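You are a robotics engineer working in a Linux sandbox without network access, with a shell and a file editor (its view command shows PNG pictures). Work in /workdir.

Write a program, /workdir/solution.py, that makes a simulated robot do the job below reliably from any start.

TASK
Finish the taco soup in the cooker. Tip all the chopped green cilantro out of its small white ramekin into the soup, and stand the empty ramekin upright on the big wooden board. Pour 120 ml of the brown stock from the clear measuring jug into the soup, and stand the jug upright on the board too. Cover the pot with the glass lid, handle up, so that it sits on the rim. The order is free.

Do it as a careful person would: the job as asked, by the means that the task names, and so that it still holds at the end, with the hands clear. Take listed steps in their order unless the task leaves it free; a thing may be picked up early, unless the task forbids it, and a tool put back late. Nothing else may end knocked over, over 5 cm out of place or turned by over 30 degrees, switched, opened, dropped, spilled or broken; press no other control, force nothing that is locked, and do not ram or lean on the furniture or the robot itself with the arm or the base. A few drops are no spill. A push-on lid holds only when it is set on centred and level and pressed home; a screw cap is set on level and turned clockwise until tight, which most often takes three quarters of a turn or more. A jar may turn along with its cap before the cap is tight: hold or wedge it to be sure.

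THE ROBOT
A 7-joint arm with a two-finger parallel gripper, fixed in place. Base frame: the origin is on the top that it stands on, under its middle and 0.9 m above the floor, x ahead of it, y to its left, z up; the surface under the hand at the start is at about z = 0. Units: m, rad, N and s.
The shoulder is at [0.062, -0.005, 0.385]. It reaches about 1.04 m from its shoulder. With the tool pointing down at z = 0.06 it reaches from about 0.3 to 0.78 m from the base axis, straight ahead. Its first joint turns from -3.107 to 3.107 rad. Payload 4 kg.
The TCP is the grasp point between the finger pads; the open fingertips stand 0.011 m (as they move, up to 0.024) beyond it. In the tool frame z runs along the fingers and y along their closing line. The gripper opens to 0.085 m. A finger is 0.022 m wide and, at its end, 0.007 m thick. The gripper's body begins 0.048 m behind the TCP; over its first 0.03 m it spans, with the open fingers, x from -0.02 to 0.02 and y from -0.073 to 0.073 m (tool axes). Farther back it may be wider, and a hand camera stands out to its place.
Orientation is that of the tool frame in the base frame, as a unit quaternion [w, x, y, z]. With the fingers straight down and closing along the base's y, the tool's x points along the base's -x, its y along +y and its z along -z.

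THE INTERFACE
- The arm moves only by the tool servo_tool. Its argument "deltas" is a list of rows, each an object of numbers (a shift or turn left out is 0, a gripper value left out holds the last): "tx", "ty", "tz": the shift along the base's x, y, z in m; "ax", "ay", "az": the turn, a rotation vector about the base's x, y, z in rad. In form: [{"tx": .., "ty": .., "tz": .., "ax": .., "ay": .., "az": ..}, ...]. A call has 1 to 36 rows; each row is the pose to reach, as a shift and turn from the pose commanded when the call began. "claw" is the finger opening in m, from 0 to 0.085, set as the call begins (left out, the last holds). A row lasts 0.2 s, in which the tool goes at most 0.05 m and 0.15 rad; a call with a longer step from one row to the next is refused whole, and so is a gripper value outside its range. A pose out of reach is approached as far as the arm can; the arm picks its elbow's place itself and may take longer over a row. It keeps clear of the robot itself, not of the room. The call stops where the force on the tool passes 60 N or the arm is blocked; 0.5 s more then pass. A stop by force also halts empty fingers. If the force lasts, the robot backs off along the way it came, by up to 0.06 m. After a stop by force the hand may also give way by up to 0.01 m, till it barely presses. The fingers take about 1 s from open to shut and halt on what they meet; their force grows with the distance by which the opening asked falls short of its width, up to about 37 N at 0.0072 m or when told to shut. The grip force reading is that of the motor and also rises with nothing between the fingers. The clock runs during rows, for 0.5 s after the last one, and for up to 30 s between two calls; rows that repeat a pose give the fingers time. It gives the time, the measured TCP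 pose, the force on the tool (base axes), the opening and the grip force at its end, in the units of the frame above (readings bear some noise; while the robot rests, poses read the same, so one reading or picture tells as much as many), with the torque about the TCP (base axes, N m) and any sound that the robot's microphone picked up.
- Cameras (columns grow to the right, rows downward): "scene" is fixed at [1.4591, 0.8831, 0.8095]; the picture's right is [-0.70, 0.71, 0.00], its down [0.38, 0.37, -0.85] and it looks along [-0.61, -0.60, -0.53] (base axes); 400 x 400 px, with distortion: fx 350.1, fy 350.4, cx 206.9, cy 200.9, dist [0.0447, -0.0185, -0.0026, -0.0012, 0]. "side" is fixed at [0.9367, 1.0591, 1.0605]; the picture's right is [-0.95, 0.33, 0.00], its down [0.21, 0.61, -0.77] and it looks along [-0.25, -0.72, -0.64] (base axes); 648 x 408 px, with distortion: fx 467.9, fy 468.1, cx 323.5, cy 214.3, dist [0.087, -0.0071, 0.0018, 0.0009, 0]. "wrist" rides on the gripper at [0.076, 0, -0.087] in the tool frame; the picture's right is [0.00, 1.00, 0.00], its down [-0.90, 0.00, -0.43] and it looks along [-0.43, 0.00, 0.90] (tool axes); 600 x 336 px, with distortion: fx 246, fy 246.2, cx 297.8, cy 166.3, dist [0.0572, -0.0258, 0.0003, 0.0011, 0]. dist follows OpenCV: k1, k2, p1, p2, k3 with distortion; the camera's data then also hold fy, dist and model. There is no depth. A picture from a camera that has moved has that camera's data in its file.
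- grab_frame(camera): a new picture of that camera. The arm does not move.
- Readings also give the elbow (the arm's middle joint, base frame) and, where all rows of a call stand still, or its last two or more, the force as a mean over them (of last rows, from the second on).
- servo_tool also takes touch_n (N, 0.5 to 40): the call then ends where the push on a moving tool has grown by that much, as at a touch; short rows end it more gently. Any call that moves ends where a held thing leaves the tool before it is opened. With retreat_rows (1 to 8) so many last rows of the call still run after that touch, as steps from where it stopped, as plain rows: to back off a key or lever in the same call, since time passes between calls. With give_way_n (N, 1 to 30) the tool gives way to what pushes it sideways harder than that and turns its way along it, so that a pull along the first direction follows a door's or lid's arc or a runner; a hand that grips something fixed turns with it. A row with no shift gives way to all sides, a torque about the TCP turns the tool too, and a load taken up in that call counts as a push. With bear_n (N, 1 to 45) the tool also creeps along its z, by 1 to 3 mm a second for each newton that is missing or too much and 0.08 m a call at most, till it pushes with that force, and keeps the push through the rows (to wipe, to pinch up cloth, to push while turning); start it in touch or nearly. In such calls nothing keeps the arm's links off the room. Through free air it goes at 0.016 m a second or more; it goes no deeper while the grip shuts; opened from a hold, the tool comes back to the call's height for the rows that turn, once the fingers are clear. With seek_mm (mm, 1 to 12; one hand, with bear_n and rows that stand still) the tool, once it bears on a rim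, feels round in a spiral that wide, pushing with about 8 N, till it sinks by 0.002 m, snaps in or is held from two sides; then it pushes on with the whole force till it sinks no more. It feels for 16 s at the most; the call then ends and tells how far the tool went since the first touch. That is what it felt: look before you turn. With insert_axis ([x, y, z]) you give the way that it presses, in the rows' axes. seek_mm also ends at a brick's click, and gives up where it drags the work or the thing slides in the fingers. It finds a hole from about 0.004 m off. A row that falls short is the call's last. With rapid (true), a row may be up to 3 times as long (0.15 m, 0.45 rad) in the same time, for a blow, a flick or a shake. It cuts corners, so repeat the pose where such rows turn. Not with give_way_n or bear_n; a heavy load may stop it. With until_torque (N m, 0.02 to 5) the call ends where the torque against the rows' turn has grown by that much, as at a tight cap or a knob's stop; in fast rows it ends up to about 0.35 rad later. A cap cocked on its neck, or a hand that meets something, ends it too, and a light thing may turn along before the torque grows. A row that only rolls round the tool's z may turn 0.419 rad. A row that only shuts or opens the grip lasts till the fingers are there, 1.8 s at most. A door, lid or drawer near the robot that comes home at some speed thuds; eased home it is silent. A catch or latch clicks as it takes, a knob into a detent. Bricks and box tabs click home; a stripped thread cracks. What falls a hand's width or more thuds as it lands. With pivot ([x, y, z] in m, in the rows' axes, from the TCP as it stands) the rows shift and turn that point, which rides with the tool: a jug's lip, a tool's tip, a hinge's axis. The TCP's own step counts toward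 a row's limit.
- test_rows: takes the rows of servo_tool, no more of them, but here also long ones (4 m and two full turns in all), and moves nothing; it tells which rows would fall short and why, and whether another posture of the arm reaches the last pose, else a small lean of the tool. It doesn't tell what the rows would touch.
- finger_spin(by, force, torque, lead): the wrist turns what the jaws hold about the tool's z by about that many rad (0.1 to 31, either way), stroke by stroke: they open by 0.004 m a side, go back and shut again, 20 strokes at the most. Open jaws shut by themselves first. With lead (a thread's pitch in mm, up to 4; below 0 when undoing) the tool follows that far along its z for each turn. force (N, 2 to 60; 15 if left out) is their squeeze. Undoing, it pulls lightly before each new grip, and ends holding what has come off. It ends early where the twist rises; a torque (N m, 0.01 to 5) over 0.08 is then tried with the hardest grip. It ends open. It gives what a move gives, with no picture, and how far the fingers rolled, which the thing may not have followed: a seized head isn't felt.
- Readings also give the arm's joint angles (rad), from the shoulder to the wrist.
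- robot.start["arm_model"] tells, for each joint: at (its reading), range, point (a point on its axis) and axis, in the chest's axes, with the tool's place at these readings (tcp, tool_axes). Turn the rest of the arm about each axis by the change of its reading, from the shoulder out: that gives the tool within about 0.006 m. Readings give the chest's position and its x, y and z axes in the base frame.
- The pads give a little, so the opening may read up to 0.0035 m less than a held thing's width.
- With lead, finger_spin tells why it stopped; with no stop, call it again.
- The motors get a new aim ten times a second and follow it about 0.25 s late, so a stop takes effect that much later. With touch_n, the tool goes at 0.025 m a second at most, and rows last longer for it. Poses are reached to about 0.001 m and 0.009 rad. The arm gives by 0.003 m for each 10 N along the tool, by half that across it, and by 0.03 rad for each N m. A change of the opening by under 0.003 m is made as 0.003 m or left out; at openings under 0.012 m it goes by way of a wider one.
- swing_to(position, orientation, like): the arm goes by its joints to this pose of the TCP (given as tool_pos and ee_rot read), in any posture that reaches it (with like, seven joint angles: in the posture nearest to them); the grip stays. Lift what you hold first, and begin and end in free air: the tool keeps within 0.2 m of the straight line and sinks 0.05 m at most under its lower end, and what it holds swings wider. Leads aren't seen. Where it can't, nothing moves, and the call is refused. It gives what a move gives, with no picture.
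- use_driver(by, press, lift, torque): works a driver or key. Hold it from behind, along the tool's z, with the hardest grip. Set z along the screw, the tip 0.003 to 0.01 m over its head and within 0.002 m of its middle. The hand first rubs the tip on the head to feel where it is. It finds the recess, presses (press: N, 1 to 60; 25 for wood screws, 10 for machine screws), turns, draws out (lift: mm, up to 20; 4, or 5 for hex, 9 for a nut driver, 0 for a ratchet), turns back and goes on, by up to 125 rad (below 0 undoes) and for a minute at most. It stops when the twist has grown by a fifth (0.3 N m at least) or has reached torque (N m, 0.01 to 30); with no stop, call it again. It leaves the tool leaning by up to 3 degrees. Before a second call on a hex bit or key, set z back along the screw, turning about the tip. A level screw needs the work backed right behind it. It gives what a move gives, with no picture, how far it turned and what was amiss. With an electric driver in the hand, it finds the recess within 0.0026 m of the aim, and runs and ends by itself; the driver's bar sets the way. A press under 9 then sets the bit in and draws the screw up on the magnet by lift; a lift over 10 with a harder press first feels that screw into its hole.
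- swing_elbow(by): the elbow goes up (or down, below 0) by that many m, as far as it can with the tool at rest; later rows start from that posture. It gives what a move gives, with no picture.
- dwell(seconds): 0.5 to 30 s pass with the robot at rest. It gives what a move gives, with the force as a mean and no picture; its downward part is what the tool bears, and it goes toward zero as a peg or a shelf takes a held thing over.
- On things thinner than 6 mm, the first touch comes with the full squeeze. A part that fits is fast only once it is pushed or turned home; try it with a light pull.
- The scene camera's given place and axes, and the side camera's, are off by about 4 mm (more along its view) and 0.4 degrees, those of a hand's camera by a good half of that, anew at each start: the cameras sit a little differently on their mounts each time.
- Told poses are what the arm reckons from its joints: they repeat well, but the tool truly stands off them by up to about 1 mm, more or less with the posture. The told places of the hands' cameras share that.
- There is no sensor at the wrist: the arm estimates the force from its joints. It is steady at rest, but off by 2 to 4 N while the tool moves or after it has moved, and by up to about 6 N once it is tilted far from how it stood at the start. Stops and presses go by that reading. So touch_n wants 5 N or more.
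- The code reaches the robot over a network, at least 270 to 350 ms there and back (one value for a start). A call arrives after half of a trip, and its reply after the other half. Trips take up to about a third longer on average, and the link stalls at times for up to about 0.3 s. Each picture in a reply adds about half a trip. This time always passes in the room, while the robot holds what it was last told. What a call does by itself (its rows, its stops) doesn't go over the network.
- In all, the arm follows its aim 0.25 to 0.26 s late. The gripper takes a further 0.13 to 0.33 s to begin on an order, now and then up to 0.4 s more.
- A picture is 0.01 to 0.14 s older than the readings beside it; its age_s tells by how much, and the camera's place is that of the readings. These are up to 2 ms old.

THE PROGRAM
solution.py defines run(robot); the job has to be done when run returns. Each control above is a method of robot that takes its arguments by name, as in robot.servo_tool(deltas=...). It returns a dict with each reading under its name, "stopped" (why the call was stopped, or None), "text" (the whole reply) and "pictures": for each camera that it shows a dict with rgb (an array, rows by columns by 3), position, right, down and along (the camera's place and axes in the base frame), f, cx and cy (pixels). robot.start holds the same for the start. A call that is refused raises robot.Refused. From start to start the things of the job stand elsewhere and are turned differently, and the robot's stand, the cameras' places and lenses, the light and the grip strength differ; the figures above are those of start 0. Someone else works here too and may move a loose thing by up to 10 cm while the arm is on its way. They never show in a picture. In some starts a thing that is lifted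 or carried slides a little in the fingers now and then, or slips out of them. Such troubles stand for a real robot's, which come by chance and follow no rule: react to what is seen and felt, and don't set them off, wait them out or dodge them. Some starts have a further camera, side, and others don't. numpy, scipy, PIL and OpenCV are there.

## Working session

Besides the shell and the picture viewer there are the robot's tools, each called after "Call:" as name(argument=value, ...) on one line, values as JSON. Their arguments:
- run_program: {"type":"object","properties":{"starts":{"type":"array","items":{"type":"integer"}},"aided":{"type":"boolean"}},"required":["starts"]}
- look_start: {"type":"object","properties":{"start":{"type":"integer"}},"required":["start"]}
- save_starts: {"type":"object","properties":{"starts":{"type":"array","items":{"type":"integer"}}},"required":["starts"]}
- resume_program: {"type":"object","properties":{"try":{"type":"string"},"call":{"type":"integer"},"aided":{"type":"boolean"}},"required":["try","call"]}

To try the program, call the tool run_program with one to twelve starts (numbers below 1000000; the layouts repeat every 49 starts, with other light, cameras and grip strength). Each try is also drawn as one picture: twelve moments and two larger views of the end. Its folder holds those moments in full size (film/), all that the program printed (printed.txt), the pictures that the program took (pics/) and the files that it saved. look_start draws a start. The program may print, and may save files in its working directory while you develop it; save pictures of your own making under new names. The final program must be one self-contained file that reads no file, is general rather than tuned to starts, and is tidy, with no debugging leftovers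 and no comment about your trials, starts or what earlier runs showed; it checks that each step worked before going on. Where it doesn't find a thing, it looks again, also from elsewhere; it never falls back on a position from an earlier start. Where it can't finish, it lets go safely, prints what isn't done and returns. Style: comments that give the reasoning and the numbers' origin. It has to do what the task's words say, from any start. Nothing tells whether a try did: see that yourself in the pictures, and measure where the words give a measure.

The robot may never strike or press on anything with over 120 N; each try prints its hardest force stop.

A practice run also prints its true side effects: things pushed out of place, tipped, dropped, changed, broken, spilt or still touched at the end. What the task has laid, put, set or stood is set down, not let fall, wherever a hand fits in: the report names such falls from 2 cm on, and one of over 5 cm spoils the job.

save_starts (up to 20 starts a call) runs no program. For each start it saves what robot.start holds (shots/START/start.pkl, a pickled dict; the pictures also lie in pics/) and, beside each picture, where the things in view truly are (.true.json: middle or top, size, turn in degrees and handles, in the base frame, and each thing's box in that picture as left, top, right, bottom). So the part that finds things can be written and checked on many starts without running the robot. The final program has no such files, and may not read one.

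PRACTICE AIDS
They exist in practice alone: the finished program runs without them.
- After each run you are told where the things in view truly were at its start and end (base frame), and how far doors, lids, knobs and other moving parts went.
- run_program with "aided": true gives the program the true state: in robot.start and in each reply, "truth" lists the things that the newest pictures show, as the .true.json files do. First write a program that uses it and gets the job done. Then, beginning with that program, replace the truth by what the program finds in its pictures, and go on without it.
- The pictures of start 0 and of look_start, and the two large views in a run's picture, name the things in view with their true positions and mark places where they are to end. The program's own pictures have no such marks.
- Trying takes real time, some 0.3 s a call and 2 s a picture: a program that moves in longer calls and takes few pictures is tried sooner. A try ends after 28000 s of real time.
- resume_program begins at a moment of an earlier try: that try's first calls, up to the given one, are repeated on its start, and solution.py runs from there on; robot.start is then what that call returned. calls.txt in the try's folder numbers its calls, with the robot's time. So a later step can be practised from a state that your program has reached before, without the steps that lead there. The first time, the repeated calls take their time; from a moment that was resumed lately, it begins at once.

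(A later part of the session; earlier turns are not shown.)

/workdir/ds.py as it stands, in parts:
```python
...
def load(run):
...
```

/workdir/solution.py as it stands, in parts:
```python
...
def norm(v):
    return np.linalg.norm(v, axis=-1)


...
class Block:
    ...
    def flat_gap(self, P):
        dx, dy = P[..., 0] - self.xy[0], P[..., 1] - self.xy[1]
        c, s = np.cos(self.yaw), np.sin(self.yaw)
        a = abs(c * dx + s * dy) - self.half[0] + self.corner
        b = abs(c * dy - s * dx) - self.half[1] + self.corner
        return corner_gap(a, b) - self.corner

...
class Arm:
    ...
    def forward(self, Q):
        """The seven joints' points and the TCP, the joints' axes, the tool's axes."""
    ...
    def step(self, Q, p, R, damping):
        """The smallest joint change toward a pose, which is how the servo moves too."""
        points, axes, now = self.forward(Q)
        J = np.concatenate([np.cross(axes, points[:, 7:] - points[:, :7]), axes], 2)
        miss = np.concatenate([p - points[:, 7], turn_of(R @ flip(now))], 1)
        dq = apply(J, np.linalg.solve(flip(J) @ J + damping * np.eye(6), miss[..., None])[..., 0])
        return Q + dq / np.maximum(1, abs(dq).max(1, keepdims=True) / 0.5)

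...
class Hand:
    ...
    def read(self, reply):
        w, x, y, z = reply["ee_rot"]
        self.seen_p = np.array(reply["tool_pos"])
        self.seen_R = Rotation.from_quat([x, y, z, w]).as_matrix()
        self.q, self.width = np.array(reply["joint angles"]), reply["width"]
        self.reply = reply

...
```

```bash
cd /workdir; cat src/c_job.py
```

```text
# -------------------------------------------------------------------- grips

OPEN = 0.085
TIP = 0.024              # how far the shut fingers stand out beyond the TCP
FINGER = 0.011           # half a finger's width
SWING_Z = 0.45           # swings sink by 5 cm and turn the hand: start and end them high
STANDOFF = 0.06          # the last look is taken this far above the grip
FEEL = 0.045             # the last of the way down goes by touch, as a load may have slid
# For each thing: its weight in N as the arm feels it, the opening to come in with, and the
# widths that the jaws read while they hold it.
WEIGHT = {"ramekin": 2.0, "jug": 5.0, "lid": 8.2}
OPENING = {"ramekin": 0.03, "jug": 0.026, "lid": 0.028}
WIDTHS = {"ramekin": (0.003, 0.019), "jug": (0.002, 0.014), "lid": (0.008, 0.022)}


class Vessel:
    """A round, open thing that is too wide for the jaws and is pinched by its wall."""

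    def __init__(self, height, wall, foot, taper, depth, spread):
        self.height, self.wall, self.foot = height, wall, foot
        self.taper, self.depth = taper, depth
        rings = np.vstack([circle(spread - 0.006, -0.008, 12), circle(foot - 0.006, 0.008 - height, 10)])
        self.balls = np.c_[rings - [wall, 0, 0], np.full(len(rings), 0.008)]

    def grips(self, around, lean):
        """Pinches at an angle around the rim from the lip, the tool leaning along the wall with
        its camera on top. The pads lie flat on the tapering wall and go in as deep as the rim
        clears the knuckles; their part below the rim is centred on the wall's curve."""
        out = heading(around)
        rise = UP * np.cos(self.taper) + out * np.sin(self.taper)
        ahead = np.cross(UP, out) * np.where(lean < 0, -1, 1)[:, None]
        c, s = np.cos(lean)[:, None], abs(np.sin(lean))[:, None]
        sunk = np.minimum(0.017 * c - 0.015 * s, self.depth - TIP * c - FINGER * s)
        front, back = TIP * s + FINGER * c, (sunk * s + FINGER) / c
        radius = self.wall - (front + back) ** 2 / (16 * self.wall)
        p = out * radius - [self.wall, 0, 0] - rise * sunk - ahead * (front - back) / 2
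        return p, tool_axes(ahead * s - rise * c, np.cross(ahead, rise))

    def standing(self, foot, yaw):
        lip = foot + self.wall * heading(yaw) + self.height * UP
        return vec(*np.moveaxis(lip, -1, 0), yaw, 0.0)

    def foot_of(self, state):
        return state[:3] - self.wall * heading(state[3]) - self.height * UP

    def tipping(self, over, tilt, lowest):
        """The states on the way to a tilt. The lip comes down as the foot comes up, to keep
        the fall short, but no farther than a lowest height."""
        states = []
        for t in np.linspace(0, tilt, 7)[1:]:
            drop = self.height * np.cos(t) + (self.wall - self.foot) * np.sin(t)
            states.append(at_height(over, np.maximum(CLEAR_Z + drop, lowest)) + [0, 0, 0, 0, t])
        return states


JUG = Vessel(height=0.145, wall=0.0585, foot=0.047, taper=rad(4.5), depth=0.042, spread=0.07)
RAMEKIN = Vessel(height=0.046, wall=0.042, foot=0.04, taper=rad(2.5), depth=0.028, spread=0.045)
LID_BALLS = np.c_[oval(0.152, 0.12, 3.0, 0.008, 20), np.full(20, 0.008)]
LID_CARRY_Z = CLEAR_Z + 0.02      # an end of the lid dips when it turns in the fingers


def lid_grips(toward, lean):
    """Grips across the middle of the bar, the tool leaning any way with its camera on top,
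    as deep as leaves 3 mm between the lower finger and the glass, 36 mm under the bar."""
    along = heading(toward) * np.sin(lean)[:, None] - UP * np.cos(lean)[:, None]
    R = tool_axes(along, unit(np.cross(along, [1.0, 0, 0])))
    R = R * np.where((R[:, :, 0] * heading(toward)).sum(1) < 0, -1, 1)[:, None, None] ** [1, 1, 0]
    sunk = (0.033 - abs(R[:, 2, :2]) @ [FINGER, 0.021]) / np.cos(lean) - TIP
    return LID_BAR_Z * UP + along * sunk[:, None], R


def camera_grips(elevation, distance):
    """Tool poses, in a frame at the point looked at, that aim the camera at it along +x.
    Past 90 degrees of elevation the camera looks back, from under the hand."""
    c, s = np.cos(elevation), np.sin(elevation)
    along = vec(c, 0.0, -s)
    R = np.stack([vec(0 * c, -1.0, 0.0), vec(-s, 0.0, -c), along], -1) @ CAMERA_R.T
    return -along * np.asarray(distance)[..., None] - apply(R, CAMERA_P), R


# ------------------------------------------------------------------ planning

class Planner:
    """Plans whole errands before anything is lifted, so that a load never waits for a plan."""

    def __init__(self, hand):
        self.hand, self.things = hand, {}

    def blocks(self, *but):
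        """What stands about, as blocks, except for the named things."""
        found = []
        for name, (p, yaw) in self.things.items():
            if name in but:
                continue
            if name == "pot":      # body, side handles, control panel with its dial
                found += [Block(p, yaw, (0.195, 0.165), 0.11, (-1, 0.2)),
                          Block(p, yaw, (0.228, 0.06), 0.02, (0.12, 0.2)),
                          Block(p, yaw, (0.09, 0.195), 0.02, (-1, 0.14))]
            elif name == "jug":    # body and handle
                found += [post(p, 0.068, p[2] + 0.145),
                          post(p - 0.085 * heading(yaw), 0.02, p[2] + 0.145)]
            elif name == "ramekin":
                found.append(post(p, 0.045, p[2] + 0.046))
            elif name == "lid":    # glass and handle
                found += [Block(p, yaw, LID[:2], 0.09, (-1, p[2] + 0.03)),
                          Block(p, yaw, (0.058, 0.012), 0.01, (-1, p[2] + 0.081))]
        return found

    def start_plans(self, goal, grip, cost, balls=np.zeros((0, 4)), **columns):
        """Plans that begin with a swing to high above their goal, in each posture there. With
        the wrist bent backward, the ways to other postures are long; that costs extra."""
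        grip_p, grip_R = grip
        tcp_z = tool_pose(goal, *grip)[0][:, 2]
        high = within_reach(raised(goal, np.maximum(SWING_Z - tcp_z, 0)), *grip)
        load = np.concatenate([(balls[:, :3] - grip_p[:, None]) @ grip_R,
                               np.tile(balls[:, 3:], (len(goal), 1, 1))], 2)
        index, Q = self.hand.arm.postures(*tool_pose(high, *grip))
        plans = Plans(self.hand.arm, grip_p=grip_p, grip_R=grip_R, load=load, state=high,
                      high=high, cost=cost, ease=np.ones(len(goal)), weight=np.zeros(len(goal)),
                      **columns).take(index)
        plans = plans.note(Q=Q, first=Q, origin=np.arange(len(Q)),
                           cost=plans.cost + 0.03 * norm(Q - self.hand.q) + 0.3 * (Q[:, 5] < 0))
        return plans.go_to("high", self.blocks(), loaded=False)

    def vessel_picks(self, name, vessel, yaws, arounds, leans, balls):
        yaw, around, lean = grid(yaws, rad(arounds), rad(np.r_[leans, -np.array(leans)]))
        low = vessel.standing(self.things[name].foot, yaw)
        return self.picks(low, raised(low, STANDOFF), vessel.grips(around, lean), 0.5 * lean ** 2, balls)

    def lid_picks(self, leans):
        lid = self.things["lid"]
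        toward, lean = grid(rad(np.arange(7.5, 360, 15)), rad(leans))
        grip = lid_grips(toward, lean)
        low = np.tile(np.r_[lid.foot, lid.yaw, 0], (len(lean), 1))
        back = apply(spin(lid.yaw), grip[1][:, :, 2]) * STANDOFF / np.cos(lean)[:, None]
        return self.picks(low, low - vec(*back.T, 0, 0), grip, lean ** 2, LID_BALLS)

    def picks(self, low, near, grip, cost, balls):
        """Plans for grips at the states low, by way of the standoffs near."""
        top = within_reach(raised(near, 0.12), *grip)
        return self.start_plans(top, grip, cost, balls, low=low, near=near, top=top,
                                kind=np.arange(len(low)))

    def plan_reach(self, plans, name):
        for column in ("top", "near", "low"):
            plans = plans.go_to(column, self.blocks(name), loaded=False)
        return plans

    def plan_lift(self, plans, name, carry_z):
        """Straight up to the carrying height. A thing that reaches in under the robot's plate
        is first slid out from there."""
        blocks = self.blocks(name)
        plans, option = plans.branch(6)
        way = unit(plans.state[:, :2] - SHOULDER[:2]) * 0.03 * option[:, None]
        out = plans.state + vec(*way.T, 0.004, 0.0, 0.0)
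        up = within_reach(at_height(out, carry_z), plans.grip_p, plans.grip_R)
        passing = raised(out, np.minimum(PLATE.z_range[0], carry_z - out[:, 2]))
        plans = plans.note(out=out, passing=passing, up=up, cost=plans.cost + 4 * norm(way),
                           weight=np.full(len(out), WEIGHT[name]))
        plans = plans.fitting("passing", []).best(len(plans), each="origin")
        for column in ("out", "passing", "up"):
            plans = plans.go_to(column, blocks, loaded=False)
        return plans

    def plan_tip(self, plans, name, vessel, tilt, lowest):
        """Carry the lip over the middle of the soup, heading any way, and tip."""
        blocks, pot = self.blocks(name), self.things["pot"].foot
        plans, option = plans.best(400).branch(15)
        twist = rad(30) * (option - 7)
        over = vec(pot[0], pot[1], CLEAR_Z + vessel.height, plans.state[:, 3] + twist, 0.0)
        plans = plans.note(over=over, cost=plans.cost + 0.08 * abs(twist)).go(over, blocks)
        plans = plans.note(upright=plans.Q)
        for k in range(6):
            plans = plans.go(vessel.tipping(plans.over, tilt, lowest)[k], blocks)
        return plans.note(Q=plans.upright, state=plans.over)

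    def plan_stand(self, plans, name, vessel, spots, costs):
        """Carry it to one of the spots on the board, turned any way, and lower it."""
        blocks = self.blocks(name)
        plans = plans.best(36, each="kind" if len(set(plans.kind)) > 18 else None)
        plans, option = plans.branch(len(spots) * 13)
        spot, twist = option // 13, rad(30) * (option % 13 - 6)
        down = vessel.standing(spots[spot], plans.state[:, 3] + twist)
        above = within_reach(at_height(down, CLEAR_Z + vessel.height), plans.grip_p, plans.grip_R)
        plans = plans.note(down=down, above=above, cost=plans.cost + costs[spot] + 0.08 * abs(twist))
        plans = plans.fitting("down", blocks).best(1200).go_to("above", blocks)
        return plans.go(raised(plans.down, FEEL), blocks).go_to("down", blocks)

    def plan_cover(self, plans, carry_z):
        """Carry the lid over the pot, either end first, and lower it to the seat."""
        pot, blocks = self.things["pot"], self.blocks("lid")
        plans, option = plans.best(400).branch(3)
        twist = wrap(pot.yaw - plans.state[:, 3], np.pi) + np.pi * (option - 1)
        down = vec(pot.foot[0], pot.foot[1], SEAT_Z, plans.state[:, 3] + twist, 0.0)
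        plans = plans.note(down=down, above=at_height(down, carry_z), cost=plans.cost + 0.15 * abs(twist))
        return plans.go_to("above", blocks, loaded=carry_z > CLEAR_Z).go_to("down", blocks, loaded=False)

    def plan_draw(self, plans, name, ways, costs):
        """Draw a thing over the counter by one of the ways, without lifting it."""
        board = self.things["board"]
        blocks = self.blocks(name) + [Block(*board, BOARD[:2], 0.0, (-1, BOARD_Z))]
        plans, option = plans.branch(len(ways))
        plans = plans.note(down=plans.state + vec(*ways[option].T, 0, 0), cost=plans.cost + costs[option])
        return plans.go_to("down", blocks)
```

```bash
cd /workdir; cat src/d_cook.py; cat src/exp1.py src/run1.py
```

```text
# ---------------------------------------------------------------------- the job

BASE = SHOULDER * [1, 1, 0]
DOSE = 120.0             # ml
HERB_TILT = rad(160)
HERB_Z = 0.33
# Close views: the height aimed at, and elevations (degrees) and distances, best first.
CLOSE = {"pot": (0.19, [(90, 0.36), (78, 0.36), (102, 0.36), (65, 0.36), (115, 0.36)]),
         "lid": (0.04, [(85, 0.33), (72, 0.33), (60, 0.33)]),
         "jug": (0.06, [(88, 0.3), (76, 0.3), (65, 0.3)]),
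         "ramekin": (0.04, [(85, 0.28), (72, 0.28), (60, 0.28)])}
WIDE = [(85, 0.55), (72, 0.55), (60, 0.55)]


class Cook(Planner):
    def __init__(self, robot):
        super().__init__(Hand(robot))
        self.held, self.mount = None, ()
        self.grip = self.state = None

    # .................................................................... moving

    def rise(self):
        """Take the empty hand up to where it may swing."""
        hand = self.hand
        if hand.p[2] < SWING_Z - 0.01:
            hand.move(within_reach(np.r_[hand.p[:2], SWING_Z, 0, 0], np.zeros(3), hand.R)[:3])

    def enter(self, plans):
        """Swing to the start of the best plan that the robot accepts. Failing that, go by way
        of the plain posture, hand down and elbow up, and turn that toward the goal."""
        hand = self.hand
        self.rise()
        plans = plans.best(8, each="origin")
        for azimuth in (None, hand.q[0], (hand.q[0] + plans.first[0, 0]) / 2, plans.first[0, 0]):
            if azimuth is not None:
                q = np.array([azimuth, 0.2, 0.0, 1.2, 0.0, 1.74, hand.q[6]])
                points, _, axes = hand.arm.forward(q[None])
                hand.swing(points[0, 7], axes[0], q, self.blocks())
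            for i in range(len(plans)):
                plan = plans.take([i])
                self.grip, self.state = (plan.grip_p[0], plan.grip_R[0]), plan.high[0]
                if hand.swing(*tool_pose(self.state, *self.grip), plan.first[0], self.blocks()):
                    return plan.note(Q=hand.q[None], state=plan.high, ease=np.ones(1), weight=np.zeros(1))
        raise Trouble("the arm finds no way to the starting posture")

    def carry(self, *goals, **options):
        """Move the gripped thing (or its stand-in, with the hand empty) through the goals."""
        ends = [self.state, *goals]
        path = np.vstack([between(a, b, fine=2) for a, b in zip(ends, ends[1:])])
        self.state = goals[-1]
        arrived = self.hand.follow(*tool_pose(path, *self.grip), **options)
        if self.held and not self.holding():
            raise Trouble(f"the {self.held} has left the fingers")
        return arrived

    def holding(self):
        low, high = WIDTHS[self.held]
        return low < self.hand.width < high

    def take(self, name, picks, errand):
        """Go for the best of the picks that the errand (a function that takes plans further)
        can be run with, look once more from the standoff, and grip."""
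        plan = self.enter(errand(self.plan_reach(picks, name)))
        plan = errand(self.plan_reach(plan, name)).best(1)      # from the posture it really has
        self.carry(plan.top[0], plan.near[0])
        moved = self.last_look(name)
        self.carry(plan.near[0] + moved, claw=OPENING[name])
        self.hand.jaws(OPENING[name])
        if not self.carry(plan.low[0] + moved, touch_n=12):
            raise Trouble(f"the fingers met the {name} on the way in")
        self.hand.jaws(0.0)
        self.held, self.hand.trail = name, []
        if not self.holding():
            raise Trouble(f"the jaws shut to {self.hand.width:.3f} m, which is not the {name}")
        return plan

    def lift_off(self, plan):
        """Lift by a centimetre, from where a poor grip does no harm."""
        if norm((plan.out - plan.low)[0, :2]) > 0:
            self.carry(plan.out[0], speed=0.015)
        self.hand.trail = [(self.hand.p, self.hand.R)]
        self.carry(raised(plan.out[0], 0.008), speed=0.005)

    def let_go(self):
        """Open, and draw the fingers off the wall upward, or off the bar along themselves."""
        hand, name, self.held = self.hand, self.held, None
        hand.jaws(OPENING[name])
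        hand.back_off(STANDOFF * (hand.R[:, 2] / hand.R[2, 2] if name == "lid" else UP))

    def set_down(self, plan, *by_way_of):
        down = plan.down[0]
        self.carry(*by_way_of, raised(down, min(FEEL, (by_way_of[-1] - down)[2])))
        self.carry(raised(down, -0.004), touch_n=8)
        self.let_go()

    def recover(self):
        """After trouble: take what is still held back the way it came, set it down, and get
        the hand clear."""
        hand = self.hand
        if not self.held:
            hand.back_off(STANDOFF * UP)
            return
        if self.holding() and hand.trail:
            p, R = hand.trail[0]
            way = [pose for pose in hand.trail[::-1] if pose[0][2] > p[2] + FEEL]
            if way:
                hand.follow(*zip(*way), speed=0.03)
            hand.move(p - 0.004 * UP, R, touch_n=8)
        self.let_go()

    # ................................................................... looking

    def aim(self, target, views, yaws=None):
        """A picture of a point, with open jaws, from the first view (elevation in degrees,
        distance) that the arm manages with ease; from any side unless headings are given."""
        if yaws is None:
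            yaws = bearing(target - SHOULDER) + rad(np.arange(-180, 180, 15))
        yaw, rank = grid(yaws, np.arange(len(views)))
        elevation, distance = np.array(views)[rank].T
        goal = vec(*target, yaw, 0.0)
        plans = self.start_plans(goal, camera_grips(rad(elevation), distance), 0.3 * rank, view=goal)
        plan = self.enter(plans.go_to("view", self.blocks(), loaded=False))
        if self.hand.width < OPEN - 0.002:
            self.hand.jaws(OPEN)
        self.carry(plan.view[0])
        return self.hand.look()

    def look_at(self, *where):
        return View(self.aim(*where), *self.mount)

    def free_spots(self, name):
        """Places on bare wood with room for a vessel, and a cost for each: the less room and the
        farther from the middle of the arm's range, the more."""
        view = self.look_at(self.things["board"].foot, WIDE)
        board, _ = self.things["board"], _ = self.find_board(view)
        P = cells(board.foot + BOARD_Z * UP, 0.38)
        total, seen = overhead(self.overview + [view], "brown", P)
        fresh = view.sample("brown", view.pixels(P))
        wood = np.where(np.isfinite(fresh), fresh, total / np.maximum(seen, 1)) > 0.5
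        bare = ndimage.binary_closing(wood, np.ones((3, 3)))      # crumbs do not count
        bare |= norm(P - self.things[name].foot) < 0.075
        bare &= Block(*board, BOARD[:2], 0.0, None).flat_gap(P) < 0
        room = ndimage.distance_transform_edt(bare) * CELL
        for block in self.blocks(name) + [PLATE]:
            room = np.minimum(room, block.flat_gap(P) - 0.015)
        P, room = P[::2, ::2][room[::2, ::2] > 0.055], room[::2, ::2][room[::2, ::2] > 0.055]
        if not len(P):
            raise Trouble("no free place on the board")
        far = abs(norm(P - BASE) - 0.55)
        cost = 15 * np.maximum(0.085 - room, 0) + 0.5 * far + 6 * np.maximum(far - 0.28, 0)
        if name == "ramekin" and not self.on_board("jug"):      # leave a good place for the jug
            cost += (cost + 45 * np.maximum(0.145 - norm(P[:, None] - P), 0)).min(1)
        left, keep = np.argsort(cost), []
        while len(left) and len(keep) < 30:
            keep.append(left[0])
            left = left[norm(P[left] - P[left[0]]) > 0.025]
        return P[keep], cost[keep] - cost.min()

    def on_board(self, name):
        return Block(*self.things["board"], BOARD[:2], 0.0, None).flat_gap(self.things[name].foot) < -0.04

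    # ..................................................................... steps

    def draw_nearer(self, name, picks, footprint):
        """Draw a thing that is too far out for a sound grip over bare counter toward the robot."""
        foot, yaw = self.things[name]
        reach, swerve = grid([0.6, 0.64, 0.68], rad(np.arange(-15, 16, 5)))
        ways = BASE + reach[:, None] * heading(bearing(foot - BASE) + swerve) - foot
        view = self.look_at(foot + ways.mean(0), WIDE)
        swept = foot + lerp(0 * ways, ways, 8)[:, :, None] + footprint @ spin(yaw).T
        clutter = 1 - np.nan_to_num(view.sample("pale", view.pixels(swept)), nan=0.7)
        costs = 20 * clutter.mean((1, 2)) + norm(ways)
        best = np.argsort(costs)[:6]
        plan = self.take(name, picks(), lambda p: self.plan_draw(p, name, ways[best], costs[best]))
        self.carry(raised(plan.down[0], 0.002), speed=0.015)
        self.carry(raised(plan.down[0], -0.002), touch_n=8)
        self.let_go()
        self.things[name] = Thing(foot + (plan.down - plan.low)[0, :3], yaw)

    def tip_and_stand(self, name, vessel, picks, spots, tilt, lowest, tip):
        """Take a vessel, tip it over the soup (unless the tilt is 0), and stand it on the board."""
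        def errand(plans):
            plans = self.plan_lift(plans, name, CLEAR_Z + vessel.height)
            if tilt:
                plans = self.plan_tip(plans, name, vessel, tilt, lowest)
            return self.plan_stand(plans, name, vessel, *spots)

        plan = self.take(name, picks, errand)
        self.lift_off(plan)
        way = [plan.passing[0], plan.up[0]]
        if tilt:
            self.carry(*way, plan.over[0])
            trail, states = list(self.hand.trail), vessel.tipping(plan.over[0], tilt, lowest)
            tip(states)
            self.carry(*states[-2::-1], plan.over[0])
            self.hand.trail, way = trail, []
        self.set_down(plan, *way, plan.above[0])
        yaw = self.things[name].yaw + plan.down[0, 3] - plan.low[0, 3]
        self.things[name] = Thing(vessel.foot_of(plan.down[0]), yaw)

    def shake_out(self, states):
        self.carry(*states, spin_speed=0.1)
        self.carry(*[states[-1] + k * np.array([0, 0, 0.02, 0, -0.1]) for k in (1, 0, 1, 0)], speed=0.048, spin_speed=0.145)

    def pour(self, states):
        """Briskly up to where the stock nears the lip, then slowly, and wait for it to stop."""
        self.carry(*states[:-1], spin_speed=0.1)
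        self.carry(states[-1], spin_speed=0.018)
        self.hand.wait(1.5)

    def move_lid(self, leans):
        carry_z = LID_CARRY_Z if self.things["lid"].foot[2] < 0.1 else SEAT_Z + 0.02
        plan = self.take("lid", self.lid_picks(leans),
                         lambda plans: self.plan_cover(self.plan_lift(plans, "lid", carry_z), carry_z))
        self.lift_off(plan)
        self.set_down(plan, plan.passing[0], plan.up[0], plan.above[0])
        self.things["lid"] = Thing(plan.down[0, :3], plan.down[0, 3])

import pickle,time,json
np.set_printoptions(precision=3,suppress=True,linewidth=170)
NAMES={'pot':'cooker pot','jug':'measuring jug','ramekin':'cilantro ramekin','lid':'glass lid','board':'wooden board'}
def from_truth(name,t):
    a=rad(t['yaw']); c=np.array([*t['centre'][:2],t['foot_top_z'][0]])
    if name=='jug': return Thing(c-0.0155*heading(a),a+np.pi)
    if name=='pot': c[2]=0
    if name=='lid' and c[2]>0.15: c[2]=SEAT_Z
    return Thing(c,a)
def log(*a): print(*a,file=open('log.txt','a'))
def jug_balls(off): return np.vstack([JUG.balls]+[[[*(0.098*heading(np.pi+s*off))[:2]-[JUG.wall,0],z,0.012] for z in(-.02,-.06,-.105)] for s in(1,-1)])
class Spy:
    """records pictures and the held thing's true place in the hand"""
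    def __init__(s,robot,cook): s.r=robot; s.c=cook; s.start=robot.start; s.Refused=robot.Refused; s.T={t['name']:t for t in robot.start['truth']}; s.meta=[]; s.tag='survey'; s.rel0=None; s.fake=hasattr(type(robot),'fake')
    def see(s,g):
        for t in g.get('truth',[]): s.T[t['name']]=t
    def grab_frame(s,camera):
        g=s.r.grab_frame(camera=camera); s.see(g); h=s.c.hand
        if not s.fake:
            s.meta.append(dict(tag=s.tag,truth={n:s.T[k] for n,k in NAMES.items()},p=h.seen_p,R=h.seen_R,width=h.width,time=h.reply['time'],cam=g['pictures']['wrist']['position'],state=s.c.state,grip=s.c.grip))
            pickle.dump(s.meta,open('meta.pkl','wb'))
        return g
    def swing_to(s,**k):
        try: return s.r.swing_to(**k)
        except s.Refused as e: log('refused',str(e)[:150],np.round(s.c.hand.q,2),np.round(k['like'],2)); raise
    def dwell(s,**k): return s.note(s.r.dwell(**k))
    def servo_tool(s,**k): return s.note(s.r.servo_tool(**k))
    def note(s,g):
        if s.fake: return g
        s.see(g); n=s.c.held
        if g['stopped'] or g.get('sound'): log('   stop',g['stopped'],g.get('sound'),g['time'])
        if n:
            t=s.T[NAMES[n]]; w,x,y,z=g['ee_rot']; R=Rotation.from_quat([x,y,z,w]).as_matrix()@s.c.grip[1].T
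            rel=(np.array(t['centre'])-g['tool_pos'])@R*1000
            if s.rel0 is None: s.rel0=rel; log(' grip',n,'lean %.0f'%np.degrees(np.arccos(-s.c.grip[1][2,2])),np.round(s.c.grip[0]*1000))
            log('  t%5.1f w%.4f'%(g['time'],g['width']),np.round(rel-s.rel0),'tilt',t['tilt'],'hand %.1f'%np.degrees(np.arccos(min(R[2,2],1))),'z',t['foot_top_z'],'F',g['wrist_force'])
        else: s.rel0=None
        return g
class TCook(Cook):
    def __init__(s,robot):
        s.spy=Spy(robot,s); super().__init__(s.spy)
        for n in NAMES: s.sync(n)
    def sync(s,n):
        if not s.spy.fake or n not in s.things: s.things[n]=from_truth(n,s.spy.T[NAMES[n]])
    def look_at(s,*a):
        p=s.aim(*a); return View(p,*s.mount)
    def survey(s):
        ps=[s.aim(BASE+0.55*heading(a),[(80,0.73)],[a]) for a in rad([-80,-40,0,40,80])]
        s.mount=calibrate(ps); s.overview=[View(p,*s.mount) for p in ps]
    def find_board(s,view): s.sync('board'); return s.things['board'],1
    def study(s,name):
        s.spy.tag=name; z,views=CLOSE[name]; s.look_at(s.things[name].foot+z*UP,views); s.sync(name)
    def last_look(s,name):
        s.spy.tag='last '+name; s.hand.look(); old=s.things[name]; s.sync(name); new=s.things[name]; d=new.foot-old.foot
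        if norm(d)>0.006 or abs(wrap(new.yaw-old.yaw))>0.06: raise Trouble('moved %s %s'%(name,d))
        return np.r_[d,0,0]
    def levels(s):
        s.study('jug'); f=s.things['jug'].foot
        for tag,views in(('lev62',[(62,.27),(118,.27),(62,.33)]),('lev45',[(135,.25),(45,.25),(135,.3),(45,.3)]),('lev28',[(152,.25),(152,.3),(145,.27)])):
            s.spy.tag=tag
            try: s.look_at(f+0.05*UP,views)
            except NoWay: log('no view',tag)
    def jug_round(s,off,grip,tilt,dump=False):
        """off: pour direction from the spout; grip: its angle from the spout"""
        for k in range(5):
            try:
                s.spy.tag='board'; spots=s.free_spots('jug'); s.study('jug'); yaw=s.things['jug'].yaw
                def picks(leans):
                    ps=[s.vessel_picks('jug',JUG,[yaw+q*rad(off)],[q*(-grip-off)],leans,jug_balls(rad(off))) for q in(1,-1)]
                    return Plans(ps[0].arm,**{c:np.concatenate([p.columns[c]+(1000*i if c in('kind','origin') else 0) for i,p in enumerate(ps)]) for c in ps[0].columns})
                def tip(states):
                    if dump:
                        s.carry(*[t+np.r_[s.dumpway,0,0] for t in [states[0]]]); s.carry(*[t+np.r_[s.dumpway,0,0] for t in states[1:]],spin_speed=.06); s.hand.wait(4); s.carry(states[-1]); return
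                    s.spy.tag='over jug'; s.hand.look(); s.pour(states); s.spy.tag='tipped jug'; s.hand.look()
                try: s.tip_and_stand('jug',JUG,picks([1,12,22,30]),spots,rad(tilt),0.0,tip); return
                except NoWay as e:
                    log('draw',e); s.spy.tag='way'
                    s.draw_nearer('jug',lambda:s.vessel_picks('jug',JUG,[yaw],[-135,-115,-95,-75,-55,55,75,95,115,135],[1,15,30,42,52],jug_balls(0)),circle(0.07,0,24))
            except Trouble as e:
                log('TROUBLE',e,s.hand.reply['text'][-200:]); s.recover()
    def dump(s):
        """empty the jug beside the pot so that the report tells what was in it"""
        for k in range(4):
            try:
                s.study('jug'); pot=s.things['pot']; yaw=s.things['jug'].yaw
                spot=s.things['board'].foot+0.15*unit(BASE-s.things['board'].foot) if norm(s.things['board'].foot-BASE)<0.7 else BASE+0.55*heading(bearing(pot.foot-BASE)+0.75)
                def errand(p):
                    p=s.plan_lift(p,'jug',CLEAR_Z+JUG.height); keep=s.blocks; B=s.blocks('jug'); s.blocks=lambda *a:B; s.things['pot']=Thing(spot,0)
                    try: return s.plan_tip(p,'jug',JUG,rad(100),0.33)
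                    finally: s.things['pot']=pot; del s.blocks
                plan=s.take('jug',s.vessel_picks('jug',JUG,[yaw],[-135,-115,-95,95,115,135],[1,15,30,42],jug_balls(0)),errand)
                s.lift_off(plan); s.carry(plan.passing[0],plan.up[0],plan.over[0]); s.carry(*JUG.tipping(plan.over[0],rad(100),0.33),spin_speed=0.06); s.hand.wait(5); log('dumped'); return
            except Trouble as e:
                log('TROUBLE',e,s.hand.reply['text'][-200:]); s.recover()
def run(robot):
    c=TCook(robot); c.survey(); c.levels()
    key=tuple(np.round(robot.start['tool_pos'],3))
    off,grip,tilt=SETUP[min(SETUP,key=lambda k:norm(np.array(k)-key))]; log('setup',off,grip,tilt)
    c.jug_round(off,grip,tilt); c.levels(); c.dump()
```

```bash
cd /workdir; cat fake.py; cat ff.sh; cat tab.py; cat ds.py; cat S.py
```

```text
# offline kinematic stand-in for the robot
import pickle,json,glob,sys,time,numpy as np,runpy
from scipy.spatial.transform import Rotation as Rot
class Fake:
    fake=True
    class Refused(Exception): pass
    def __init__(s,n,M):
        s.M=M; s.start=pickle.load(open(f'shots/{n}/start.pkl','rb')); s.start['truth']=json.load(open(f'shots/{n}/pics/000_scene.true.json'))['things']
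        s.arm=M['Arm'](s.start); s.q=np.array(s.start['joint angles'])[None]; s.w=0.085; s.t=0; s.worst=9
    def pose(s):
        P,_,R=s.arm.forward(s.q); return P[0,7],R[0]
    def rep(s):
        p,R=s.pose(); x,y,z,w=Rot.from_matrix(R).as_quat()
        return {'tool_pos':p,'ee_rot':[w,x,y,z],'joint angles':s.q[0],'width':s.w,'stopped':None,'time':s.t,'text':''}
    def servo_tool(s,deltas,claw=None,**k):
        assert 1<=len(deltas)<=36,len(deltas)
        p,R=s.pose(); lp,lR=p,R
        for d in deltas:
            v=np.array([d.get(a,0) for a in('tx','ty','tz','ax','ay','az')]); pp,RR=p+v[:3],Rot.from_rotvec(v[3:]).as_matrix()@R
            assert np.linalg.norm(pp-lp)<0.05 and Rot.from_matrix(RR@lR.T).magnitude()<0.15
            lp,lR=pp,RR
            for i in range(3): s.q=np.clip(s.arm.step(s.q,pp[None],RR[None],1e-4),s.arm.low,s.arm.high)
            s.worst=min(s.worst,np.minimum(s.q-s.arm.low,s.arm.high-s.q).min())
        s.t+=0.2*len(deltas)+0.8
        if claw is not None: s.w=max(claw,0.01)
        return s.rep()
    def swing_to(s,position,orientation,like):
        s.q=np.array(like)[None]; s.t+=5; return s.rep()
    def dwell(s,seconds): s.t+=seconds; return s.rep()
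if __name__=='__main__':
    M=runpy.run_path('solution.py')
    class C(M['TCook']):
        def study(s,name):
            keep=s.things[name]; s.T[M['NAMES'][name]]={'centre':keep.foot+(0.0155*M['heading'](keep.yaw-np.pi) if name=='jug' else 0),'yaw':np.degrees(keep.yaw-(np.pi if name=='jug' else 0)),'foot_top_z':[keep.foot[2],0]}
            super().study(name)
    for n in map(int,sys.argv[1:]):
        r=Fake(n,M); c=C(r); t0=time.time(); print('==',n)
        for f in (c.survey,lambda:c.study('pot'),lambda:c.study('board'),c.tip_cilantro,c.pour_stock,c.cover_pot):
            try: f()
            except M['Trouble'] as e:
                import traceback; print('FAIL',e,[(x.name,x.lineno) for x in traceback.extract_tb(e.__traceback__)][1:])
        print('   cpu %.1f robot %.0f worst %.2f'%(time.time()-t0,r.t,r.worst))
#!/bin/bash
# ff.sh starts... : offline planner test on two cores
cd /workdir; a=(); b=(); i=0
for s in "$@"; do if (( i++ % 2 )); then b+=($s); else a+=($s); fi; done
OMP_NUM_THREADS=1 python3 fake.py ${a[@]} > /tmp/f1.txt 2>&1 & OMP_NUM_THREADS=1 python3 fake.py ${b[@]} > /tmp/f2.txt 2>&1; wait
cat /tmp/f1.txt /tmp/f2.txt | tr '\n' '|' | sed "s/|==/\n==/g; s/around /a/g; s/ease /e/g; s/cost /c/g; s/lean /l/g; s/  */ /g; s/no clear way within the arm's reach//g; s/ramekin/ram/g; s/ robot [0-9]*//g" | sort -k2 -n
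import json,pickle,glob
for s in range(60):
    try: st=pickle.load(open(f'shots/{s}/start.pkl','rb'))
    except: continue
    T={}
    for f in glob.glob(f'shots/{s}/pics/*.true.json'):
        for t in json.load(open(f))['things']: T[t['name']]=t
    o=f"{s:2d} tcp{st['tool_pos']} "
    for n in ['cilantro ramekin','cooker pot','wooden board','measuring jug','glass lid']:
        t=T.get(n)
        o+=f"| {n.split()[-1][:3]} {t['centre']} {t['yaw']:.0f} " if t else '| none'
    print(o, 'side' in st['pictures'])
    if s<0: print('    ',[(n,t.get('size')) for n,t in T.items()], st['pictures']['scene']['position'],st['ee_rot'])
# dataset access: list of (tag, Cam-dict, meta) per run
import pickle,glob,json,cv2,numpy as np
def load(run):
    meta=pickle.load(open(run+'/meta.pkl','rb')); fs=sorted(glob.glob(run+'/pics/*_wrist.json'))
    ps=[]
    for f in fs:
        p=json.load(open(f)); p['file']=f[:-5]+'.png'; ps.append(p)
    ps=ps[-len(meta):]
    for p,m in zip(ps,meta):
        assert np.allclose(p['position'],m['cam'],atol=1e-3),(p['file'],)
        p['rgb']=cv2.imread(p['file'])[:,:,::-1].copy(); m['pic']=p
    return meta
def sheet(ims,out,cols,scale=1,labels=None):
    ims=[cv2.resize(np.ascontiguousarray(i),None,fx=scale,fy=scale,interpolation=cv2.INTER_AREA if scale<1 else cv2.INTER_CUBIC) for i in ims]
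    if labels:
        for i,l in zip(ims,labels): cv2.putText(i,str(l),(3,12),0,0.42,(255,0,255),1)
    h=max(i.shape[0] for i in ims); w=max(i.shape[1] for i in ims)
    ims=[np.pad(i,((0,h-i.shape[0]),(0,w-i.shape[1]),(0,0))) for i in ims]
    while len(ims)%cols: ims.append(ims[0]*0)
    cv2.imwrite(out,np.vstack([np.hstack(ims[k:k+cols]) for k in range(0,len(ims),cols)])[:,:,::-1])
# dev: load motion + perception as a module
import numpy as np
exec(open('/workdir/src/a_motion.py').read()); exec(open('/workdir/src/b_see.py').read())
np.set_printoptions(precision=2,suppress=True,linewidth=200)
```

```bash
cd /workdir; cat > fake.py <<'E'
# offline kinematic stand-in for the robot
import pickle,json,glob,sys,time,numpy as np,runpy,cv2
from scipy.spatial.transform import Rotation as Rot
class Fake:
    fake=True
    class Refused(Exception): pass
    def __init__(s,n,M):
        s.M=M; s.start=pickle.load(open(f'/workdir/shots/{n}/start.pkl','rb')); T={}
        for f in glob.glob(f'/workdir/shots/{n}/pics/*.true.json'):
            for t in json.load(open(f))['things']: T[t['name']]=t
        s.start['truth']=list(T.values()); s.T=T
        s.arm=M['Arm'](s.start); s.q=np.array(s.start['joint angles'])[None]; s.w=0.085; s.t=0; s.worst=9; s.pics=0; s.calls=0
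    def pose(s):
        P,_,R=s.arm.forward(s.q); return P[0,7],R[0]
    def rep(s):
        p,R=s.pose(); x,y,z,w=Rot.from_matrix(R).as_quat(); s.calls+=1
        return {'tool_pos':p,'ee_rot':[w,x,y,z],'joint angles':s.q[0],'width':s.w,'stopped':None,'time':s.t,'text':'','wrist_force':[0,0,0]}
    def servo_tool(s,deltas,claw=None,**k):
        assert 1<=len(deltas)<=36,len(deltas)
        p,R=s.pose(); lp,lR=p,R
        for d in deltas:
            v=np.array([d.get(a,0) for a in('tx','ty','tz','ax','ay','az')]); pp,RR=p+v[:3],Rot.from_rotvec(v[3:]).as_matrix()@R
            assert np.linalg.norm(pp-lp)<0.05 and Rot.from_matrix(RR@lR.T).magnitude()<0.15
            lp,lR=pp,RR
            for i in range(3): s.q=np.clip(s.arm.step(s.q,pp[None],RR[None],1e-4),s.arm.low,s.arm.high)
            s.worst=min(s.worst,np.minimum(s.q-s.arm.low,s.arm.high-s.q).min())
        s.t+=0.2*len(deltas)+0.8
        if claw is not None: s.w=max(claw,0.01)
        return s.rep()
    def swing_to(s,position,orientation,like):
        s.q=np.array(like)[None]; s.t+=5; return s.rep()
    def dwell(s,seconds): s.t+=seconds; return s.rep()
    def grab_frame(s,camera):
        M=s.M; p,R=s.pose(); A=(R@M['CAMERA_R']).T; s.pics+=1
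        pic=dict(s.start['pictures']['wrist']); pic.update(position=p+R@M['CAMERA_P'],right=A[0],down=A[1],along=A[2])
        v,u=np.mgrid[:336,:600]; d=np.stack([(u-pic['cx'])/pic['f'],(v-pic['cy'])/pic['f'],np.ones(u.shape)],-1); d[...,:2]/=1+0.04*(d[...,:2]**2).sum(-1,keepdims=True); d=d@A
        P=pic['position']+d*((0.032-pic['position'][2])/np.minimum(d[...,2:],-1e-3)); b=s.T['wooden board']
        rgb=np.full((336,600,3),200,np.uint8); rgb[M['Block'](b['centre'],np.radians(b['yaw']),M['BOARD'][:2],0,None).flat_gap(P)<0]=(160,110,70)
        pic['rgb']=rgb; return {'pictures':{'wrist':pic}}
if __name__=='__main__':
    import os,io,traceback
    M=runpy.run_path('/workdir/solution.py'); os.makedirs(f'/tmp/fk{os.getpid()}',exist_ok=True); os.chdir(f'/tmp/fk{os.getpid()}')
    for n in map(int,sys.argv[1:]):
        r=Fake(n,M); t0=time.time(); print('==',n); open('log.txt','w')
        try: M['run'](r)
        except Exception as e: print('FAIL',repr(e),[(x.name,x.lineno) for x in traceback.extract_tb(e.__traceback__)][1:])
        print(open('log.txt').read().strip())
        print('   cpu %.1f robot %.0f worst %.2f calls %d pics %d'%(time.time()-t0,r.t,r.worst,r.calls,r.pics))
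E
python3 tab.py | cut -c1-260 | head -49
```

```text
 0 tcp[0.3835, 0.198, 0.5522] | ram [0.588, 0.103, 0.023] 140 | pot [0.55, -0.15, 0.14] 180 | boa [1.027, -0.044, 0.016] -177 | jug [0.902, 0.358, 0.073] 66 | lid [0.051, 0.385, 0.04] 1  True
 1 tcp[0.2475, 0.3878, 0.4399] | ram [0.769, 0.263, 0.023] 20 | pot [0.6, 0.5, 0.14] 0 | boa [0.123, 0.393, 0.016] 3 | jug [0.533, -0.038, 0.073] -124 | lid [0.9, 0.02, 0.04] 0  True
 2 tcp[0.3638, -0.2812, 0.5201] | ram [0.619, 0.123, 0.023] 95 | pot [0.55, -0.15, 0.14] 180 | boa [1.027, -0.044, 0.016] -177 | jug [0.875, 0.362, 0.073] -49 | lid [0.112, 0.347, 0.04] 166  True
 3 tcp[0.3605, 0.1082, 0.5084] | ram [0.539, 0.241, 0.023] -32 | pot [0.6, 0.5, 0.14] 0 | boa [0.123, 0.393, 0.016] 3 | jug [0.329, -0.064, 0.073] 86 | lid [0.973, -0.038, 0.04] 4  True
 4 tcp[0.448, 0.0781, 0.496] | ram [0.6, 0.111, 0.023] 52 | pot [0.55, -0.15, 0.14] 180 | boa [1.027, -0.044, 0.016] -177 | jug [0.801, 0.379, 0.073] 113 | lid [0.083, 0.36, 0.04] 179  True
 5 tcp[0.2451, 0.285, 0.4905] | ram [0.582, 0.189, 0.023] 80 | pot [0.55, 0.5, 0.14] 0 | boa [0.073, 0.393, 0.016] 3 | jug [0.541, -0.054, 0.073] -12 | lid [0.943, 0.002, 0.04] 24  True
 6 tcp[0.3277, 0.2687, 0.5353] | ram [0.507, 0.134, 0.023] 155 | pot [0.55, -0.15, 0.14] 180 | boa [1.027, -0.044, 0.016] -177 | jug [0.886, 0.345, 0.073] -17 | lid [0.25, 0.33, 0.04] 180  True
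 7 tcp[0.2335, 0.3739, 0.4746] | ram [0.477, 0.174, 0.023] -61 | pot [0.5, 0.5, 0.14] 0 | boa [0.023, 0.393, 0.016] 3 | jug [0.335, -0.082, 0.073] -173 | lid [0.983, -0.022, 0.04] 13  True
 8 tcp[0.185, 0.3273, 0.5005] | ram [0.714, 0.246, 0.023] -119 | pot [0.6, 0.5, 0.14] 0 | boa [0.123, 0.393, 0.016] 3 | jug [0.588, -0.035, 0.073] -161 | lid [0.969, -0.022, 0.04] 89  True
 9 tcp[0.3754, -0.0263, 0.561] | ram [0.514, 0.19, 0.023] -107 | pot [0.6, 0.5, 0.14] 0 | boa [0.123, 0.393, 0.016] 3 | jug [0.512, 0.018, 0.073] -153 | lid [0.9, 0.02, 0.04] 0  True
10 tcp[0.2197, 0.305, 0.5328] | ram [0.682, 0.238, 0.023] 172 | pot [0.6, 0.5, 0.14] 0 | boa [0.123, 0.393, 0.016] 3 | jug [0.646, -0.03, 0.073] 78 | lid [0.918, -0.01, 0.04] 6  True
11 tcp[0.3572, 0.1193, 0.5218] | ram [0.6, 0.207, 0.023] 39 | pot [0.6, 0.5, 0.14] 0 | boa [0.123, 0.393, 0.016] 3 | jug [0.392, 0.026, 0.073] -118 | lid [0.9, 0.02, 0.04] 0  True
12 tcp[0.4745, 0.1766, 0.4651] | ram [0.6, 0.115, 0.023] -25 | pot [0.55, -0.15, 0.14] -180 | boa [1.027, -0.043, 0.016] -177 | jug [0.794, 0.312, 0.073] 34 | lid [0.082, 0.323, 0.04] 170  True
13 tcp[0.3454, -0.1499, 0.5345] | ram [0.506, 0.159, 0.023] -127 | pot [0.55, -0.15, 0.14] 180 | boa [1.027, -0.044, 0.016] -177 | jug [0.926, 0.335, 0.073] -24 | lid [0.25, 0.33, 0.04] 180  True
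14 tcp[0.1846, 0.4285, 0.4398] | ram [0.609, 0.195, 0.023] 48 | pot [0.55, 0.5, 0.14] 0 | boa [0.073, 0.393, 0.016] 3 | jug [0.495, -0.024, 0.073] -15 | lid [0.907, -0.009, 0.04] 99  True
15 tcp[0.2459, 0.2849, 0.5565] | ram [0.603, 0.174, 0.023] -87 | pot [0.65, 0.5, 0.14] 0 | boa [0.173, 0.393, 0.016] 3 | jug [0.464, -0.062, 0.073] 114 | lid [0.974, 0.011, 0.04] 4  True
16 tcp[0.3761, -0.0152, 0.4993] | ram [0.501, 0.097, 0.023] -168 | pot [0.55, -0.15, 0.14] 180 | boa [1.027, -0.044, 0.016] -177 | jug [0.872, 0.37, 0.073] -75 | lid [0.06, 0.339, 0.04] -158  True
17 tcp[0.1953, 0.3218, 0.4908] | ram [0.601, 0.257, 0.023] 157 | pot [0.6, 0.5, 0.14] 0 | boa [0.123, 0.393, 0.016] 3 | jug [0.547, 0.029, 0.073] -60 | lid [0.988, 0.013, 0.04] 177  True
18 tcp[0.232, 0.2958, 0.509] | ram [0.552, 0.173, 0.023] 24 | pot [0.5, 0.5, 0.14] 0 | boa [0.023, 0.393, 0.016] 3 | jug [0.521, -0.008, 0.073] 66 | lid [0.931, 0.018, 0.04] -17  True
19 tcp[0.2855, 0.3099, 0.4937] | ram [0.463, 0.109, 0.023] -141 | pot [0.55, -0.15, 0.14] 180 | boa [1.027, -0.044, 0.016] -177 | jug [0.698, 0.301, 0.073] 27 | lid [0.115, 0.346, 0.04] -99  True
20 tcp[0.3082, -0.2159, 0.5287] | ram [0.638, 0.152, 0.023] -130 | pot [0.55, -0.15, 0.14] 180 | boa [1.027, -0.044, 0.016] -177 | jug [0.778, 0.39, 0.073] -160 | lid [0.193, 0.341, 0.04] -86  True
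21 tcp[0.3764, 0.1965, 0.4629] | ram [0.759, 0.243, 0.023] -93 | pot [0.6, 0.5, 0.14] 0 | boa [0.123, 0.393, 0.016] 3 | jug [0.398, -0.03, 0.073] 43 | lid [0.782, -0.041, 0.04] 176  True
22 tcp[0.4408, 0.131, 0.481] | ram [0.653, 0.251, 0.023] 18 | pot [0.6, 0.5, 0.14] 0 | boa [0.123, 0.393, 0.016] 3 | jug [0.544, 0.004, 0.073] 144 | lid [0.968, -0.008, 0.04] 14  True
23 tcp[0.3723, -0.0548, 0.5456] | ram [0.608, 0.168, 0.023] 85 | pot [0.5, 0.5, 0.14] 0 | boa [0.023, 0.393, 0.016] 3 | jug [0.324, -0.027, 0.073] 142 | lid [0.96, -0.009, 0.04] 102  True
24 tcp[0.4064, -0.154, 0.4726] | ram [0.328, 0.078, 0.023] -5 | pot [0.55, -0.15, 0.14] -180 | boa [1.027, -0.043, 0.016] -177 | jug [0.908, 0.359, 0.073] -128 | lid [0.141, 0.362, 0.04] -13  True
25 tcp[0.4229, 0.1262, 0.5137] | ram [0.53, -0.22, 0.023] -131 | pot [0.707, 0.0, 0.14] -45 | boa [0.294, 0.262, 0.016] -42 | jug [0.155, -0.261, 0.073] -42 | lid [0.686, -0.662, 0.04] -53  True
26 tcp[0.3447, -0.1495, 0.561] | ram [0.262, -0.779, 0.023] 85 | pot [0.5, -0.6, 0.14] -90 | boa [0.393, -0.123, 0.016] -87 | jug [-0.001, -0.251, 0.073] 171 | lid [-0.018, -0.842, 0.04] -1  True
27 tcp[0.3643, -0.0931, 0.5608] | ram [0.782, 0.241, 0.023] 117 | pot [0.65, 0.5, 0.14] 0 | boa [0.173, 0.393, 0.016] 3 | jug [0.522, -0.043, 0.073] -164 | lid [0.933, -0.01, 0.04] 5  True
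28 tcp[0.3727, 0.0557, 0.5486] | ram [0.457, 0.238, 0.023] -159 | pot [0.55, 0.5, 0.14] 0 | boa [0.073, 0.393, 0.016] 3 | jug [0.34, 0.038, 0.073] -20 | lid [0.896, -0.003, 0.04] 88  True
29 tcp[0.376, -0.0106, 0.5031] | ram [0.402, -0.082, 0.023] 33 | pot [0.636, 0.071, 0.14] -45 | boa [0.224, 0.333, 0.016] -42 | jug [0.256, -0.224, 0.073] 156 | lid [0.635, -0.637, 0.04] 128  True
30 tcp[0.3679, 0.0828, 0.5178] | ram [0.508, 0.125, 0.023] 1 | pot [0.55, -0.15, 0.14] 180 | boa [1.027, -0.044, 0.016] -177 | jug [0.818, 0.354, 0.073] -58 | lid [0.151, 0.358, 0.04] -172  True
31 tcp[0.2755, -0.2564, 0.4916] | ram [0.554, -0.272, 0.023] 4 | pot [0.778, -0.07, 0.14] -45 | boa [0.365, 0.191, 0.016] -42 | jug [0.183, -0.21, 0.073] 100 | lid [0.651, -0.622, 0.04] -45  True
32 tcp[0.3718, 0.2706, 0.5114] | ram [0.753, 0.225, 0.023] -99 | pot [0.7, 0.5, 0.14] 0 | boa [0.223, 0.393, 0.016] 3 | jug [0.312, 0.044, 0.073] 15 | lid [0.944, -0.009, 0.04] -91  True
33 tcp[0.4398, 0.1368, 0.4849] | ram [0.357, 0.101, 0.023] 24 | pot [0.55, -0.15, 0.14] 180 | boa [1.027, -0.044, 0.016] -177 | jug [0.923, 0.319, 0.073] -144 | lid [0.165, 0.321, 0.04] 174  True
34 tcp[0.3872, 0.2479, 0.4753] | ram [0.406, -0.165, 0.023] -36 | pot [0.636, 0.071, 0.14] -45 | boa [0.224, 0.333, 0.016] -42 | jug [0.209, -0.273, 0.073] -157 | lid [0.603, -0.602, 0.04] -21  True
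35 tcp[0.3633, 0.2814, 0.4859] | ram [0.474, 0.096, 0.023] 33 | pot [0.55, -0.15, 0.14] 180 | boa [1.027, -0.044, 0.016] -177 | jug [0.756, 0.382, 0.073] -147 | lid [0.134, 0.322, 0.04] 176  True
36 tcp[0.2096, 0.3122, 0.5234] | ram [0.558, 0.236, 0.023] -53 | pot [0.55, 0.5, 0.14] 0 | boa [0.073, 0.393, 0.016] 3 | jug [0.401, 0.03, 0.073] 72 | lid [0.871, 0.007, 0.04] -176  True
37 tcp[0.3726, 0.0494, 0.5134] | ram [0.528, 0.191, 0.023] -30 | pot [0.55, -0.15, 0.14] 180 | boa [1.027, -0.044, 0.016] -177 | jug [0.727, 0.4, 0.073] -84 | lid [0.127, 0.35, 0.04] -172  True
38 tcp[0.3929, 0.1662, 0.5299] | ram [0.552, 0.211, 0.023] -176 | pot [0.55, 0.5, 0.14] 0 | boa [0.073, 0.393, 0.016] 3 | jug [0.571, 0.025, 0.073] 164 | lid [0.925, -0.031, 0.04] -10  True
39 tcp[0.3675, 0.2764, 0.5183] | ram [0.549, 0.185, 0.023] -59 | pot [0.55, 0.5, 0.14] 0 | boa [0.073, 0.393, 0.016] 3 | jug [0.325, 0.002, 0.073] -127 | lid [0.916, 0.035, 0.04] 1  True
40 tcp[0.3541, -0.2934, 0.4932] | ram [0.417, 0.111, 0.023] 85 | pot [0.55, -0.15, 0.14] 180 | boa [1.027, -0.044, 0.016] -177 | jug [0.895, 0.312, 0.073] -70 | lid [0.101, 0.347, 0.04] -150  True
41 tcp[0.3737, -0.2279, 0.4697] | ram [0.361, 0.101, 0.023] 153 | pot [0.55, -0.15, 0.14] -180 | boa [1.027, -0.043, 0.016] -177 | jug [0.932, 0.321, 0.073] 72 | lid [0.145, 0.367, 0.04] -177  True
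42 tcp[0.36, 0.1107, 0.5295] | ram [0.515, 0.186, 0.023] -33 | pot [0.5, 0.5, 0.14] 0 | boa [0.023, 0.393, 0.016] 3 | jug [0.444, -0.033, 0.073] 146 | lid [0.849, 0.014, 0.04] 84  True
43 tcp[0.3373, 0.1668, 0.5584] | ram [0.516, 0.171, 0.023] 105 | pot [0.55, -0.15, 0.14] 180 | boa [1.027, -0.044, 0.016] -177 | jug [0.901, 0.331, 0.073] -149 | lid [0.119, 0.32, 0.04] 93  True
44 tcp[0.2024, 0.3171, 0.5199] | ram [0.729, 0.237, 0.023] -106 | pot [0.55, 0.5, 0.14] 0 | boa [0.073, 0.393, 0.016] 3 | jug [0.504, -0.035, 0.073] -38 | lid [0.85, 0.02, 0.04] 0  True
45 tcp[0.3763, -0.0118, 0.509] | ram [0.519, 0.135, 0.023] 6 | pot [0.55, -0.15, 0.14] 180 | boa [1.027, -0.044, 0.016] -177 | jug [0.792, 0.394, 0.073] 156 | lid [0.136, 0.338, 0.04] -170  True
46 tcp[0.3761, 0.0203, 0.4624] | ram [0.564, 0.119, 0.023] 163 | pot [0.55, -0.15, 0.14] 180 | boa [1.027, -0.044, 0.016] -177 | jug [0.913, 0.343, 0.073] -24 | lid [0.105, 0.363, 0.04] -17  True
47 tcp[0.3605, 0.1071, 0.5582] | ram [0.595, -0.259, 0.023] 114 | pot [0.778, -0.07, 0.14] -45 | boa [0.365, 0.191, 0.016] -42 | jug [0.126, -0.251, 0.073] 143 | lid [0.589, -0.633, 0.04] 143  True
48 tcp[0.3614, 0.3413, 0.4644] | ram [0.544, 0.194, 0.023] -92 | pot [0.65, 0.5, 0.14] 0 | boa [0.173, 0.393, 0.016] 3 | jug [0.356, -0.075, 0.073] -167 | lid [0.793, -0.046, 0.04] 179  True
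```

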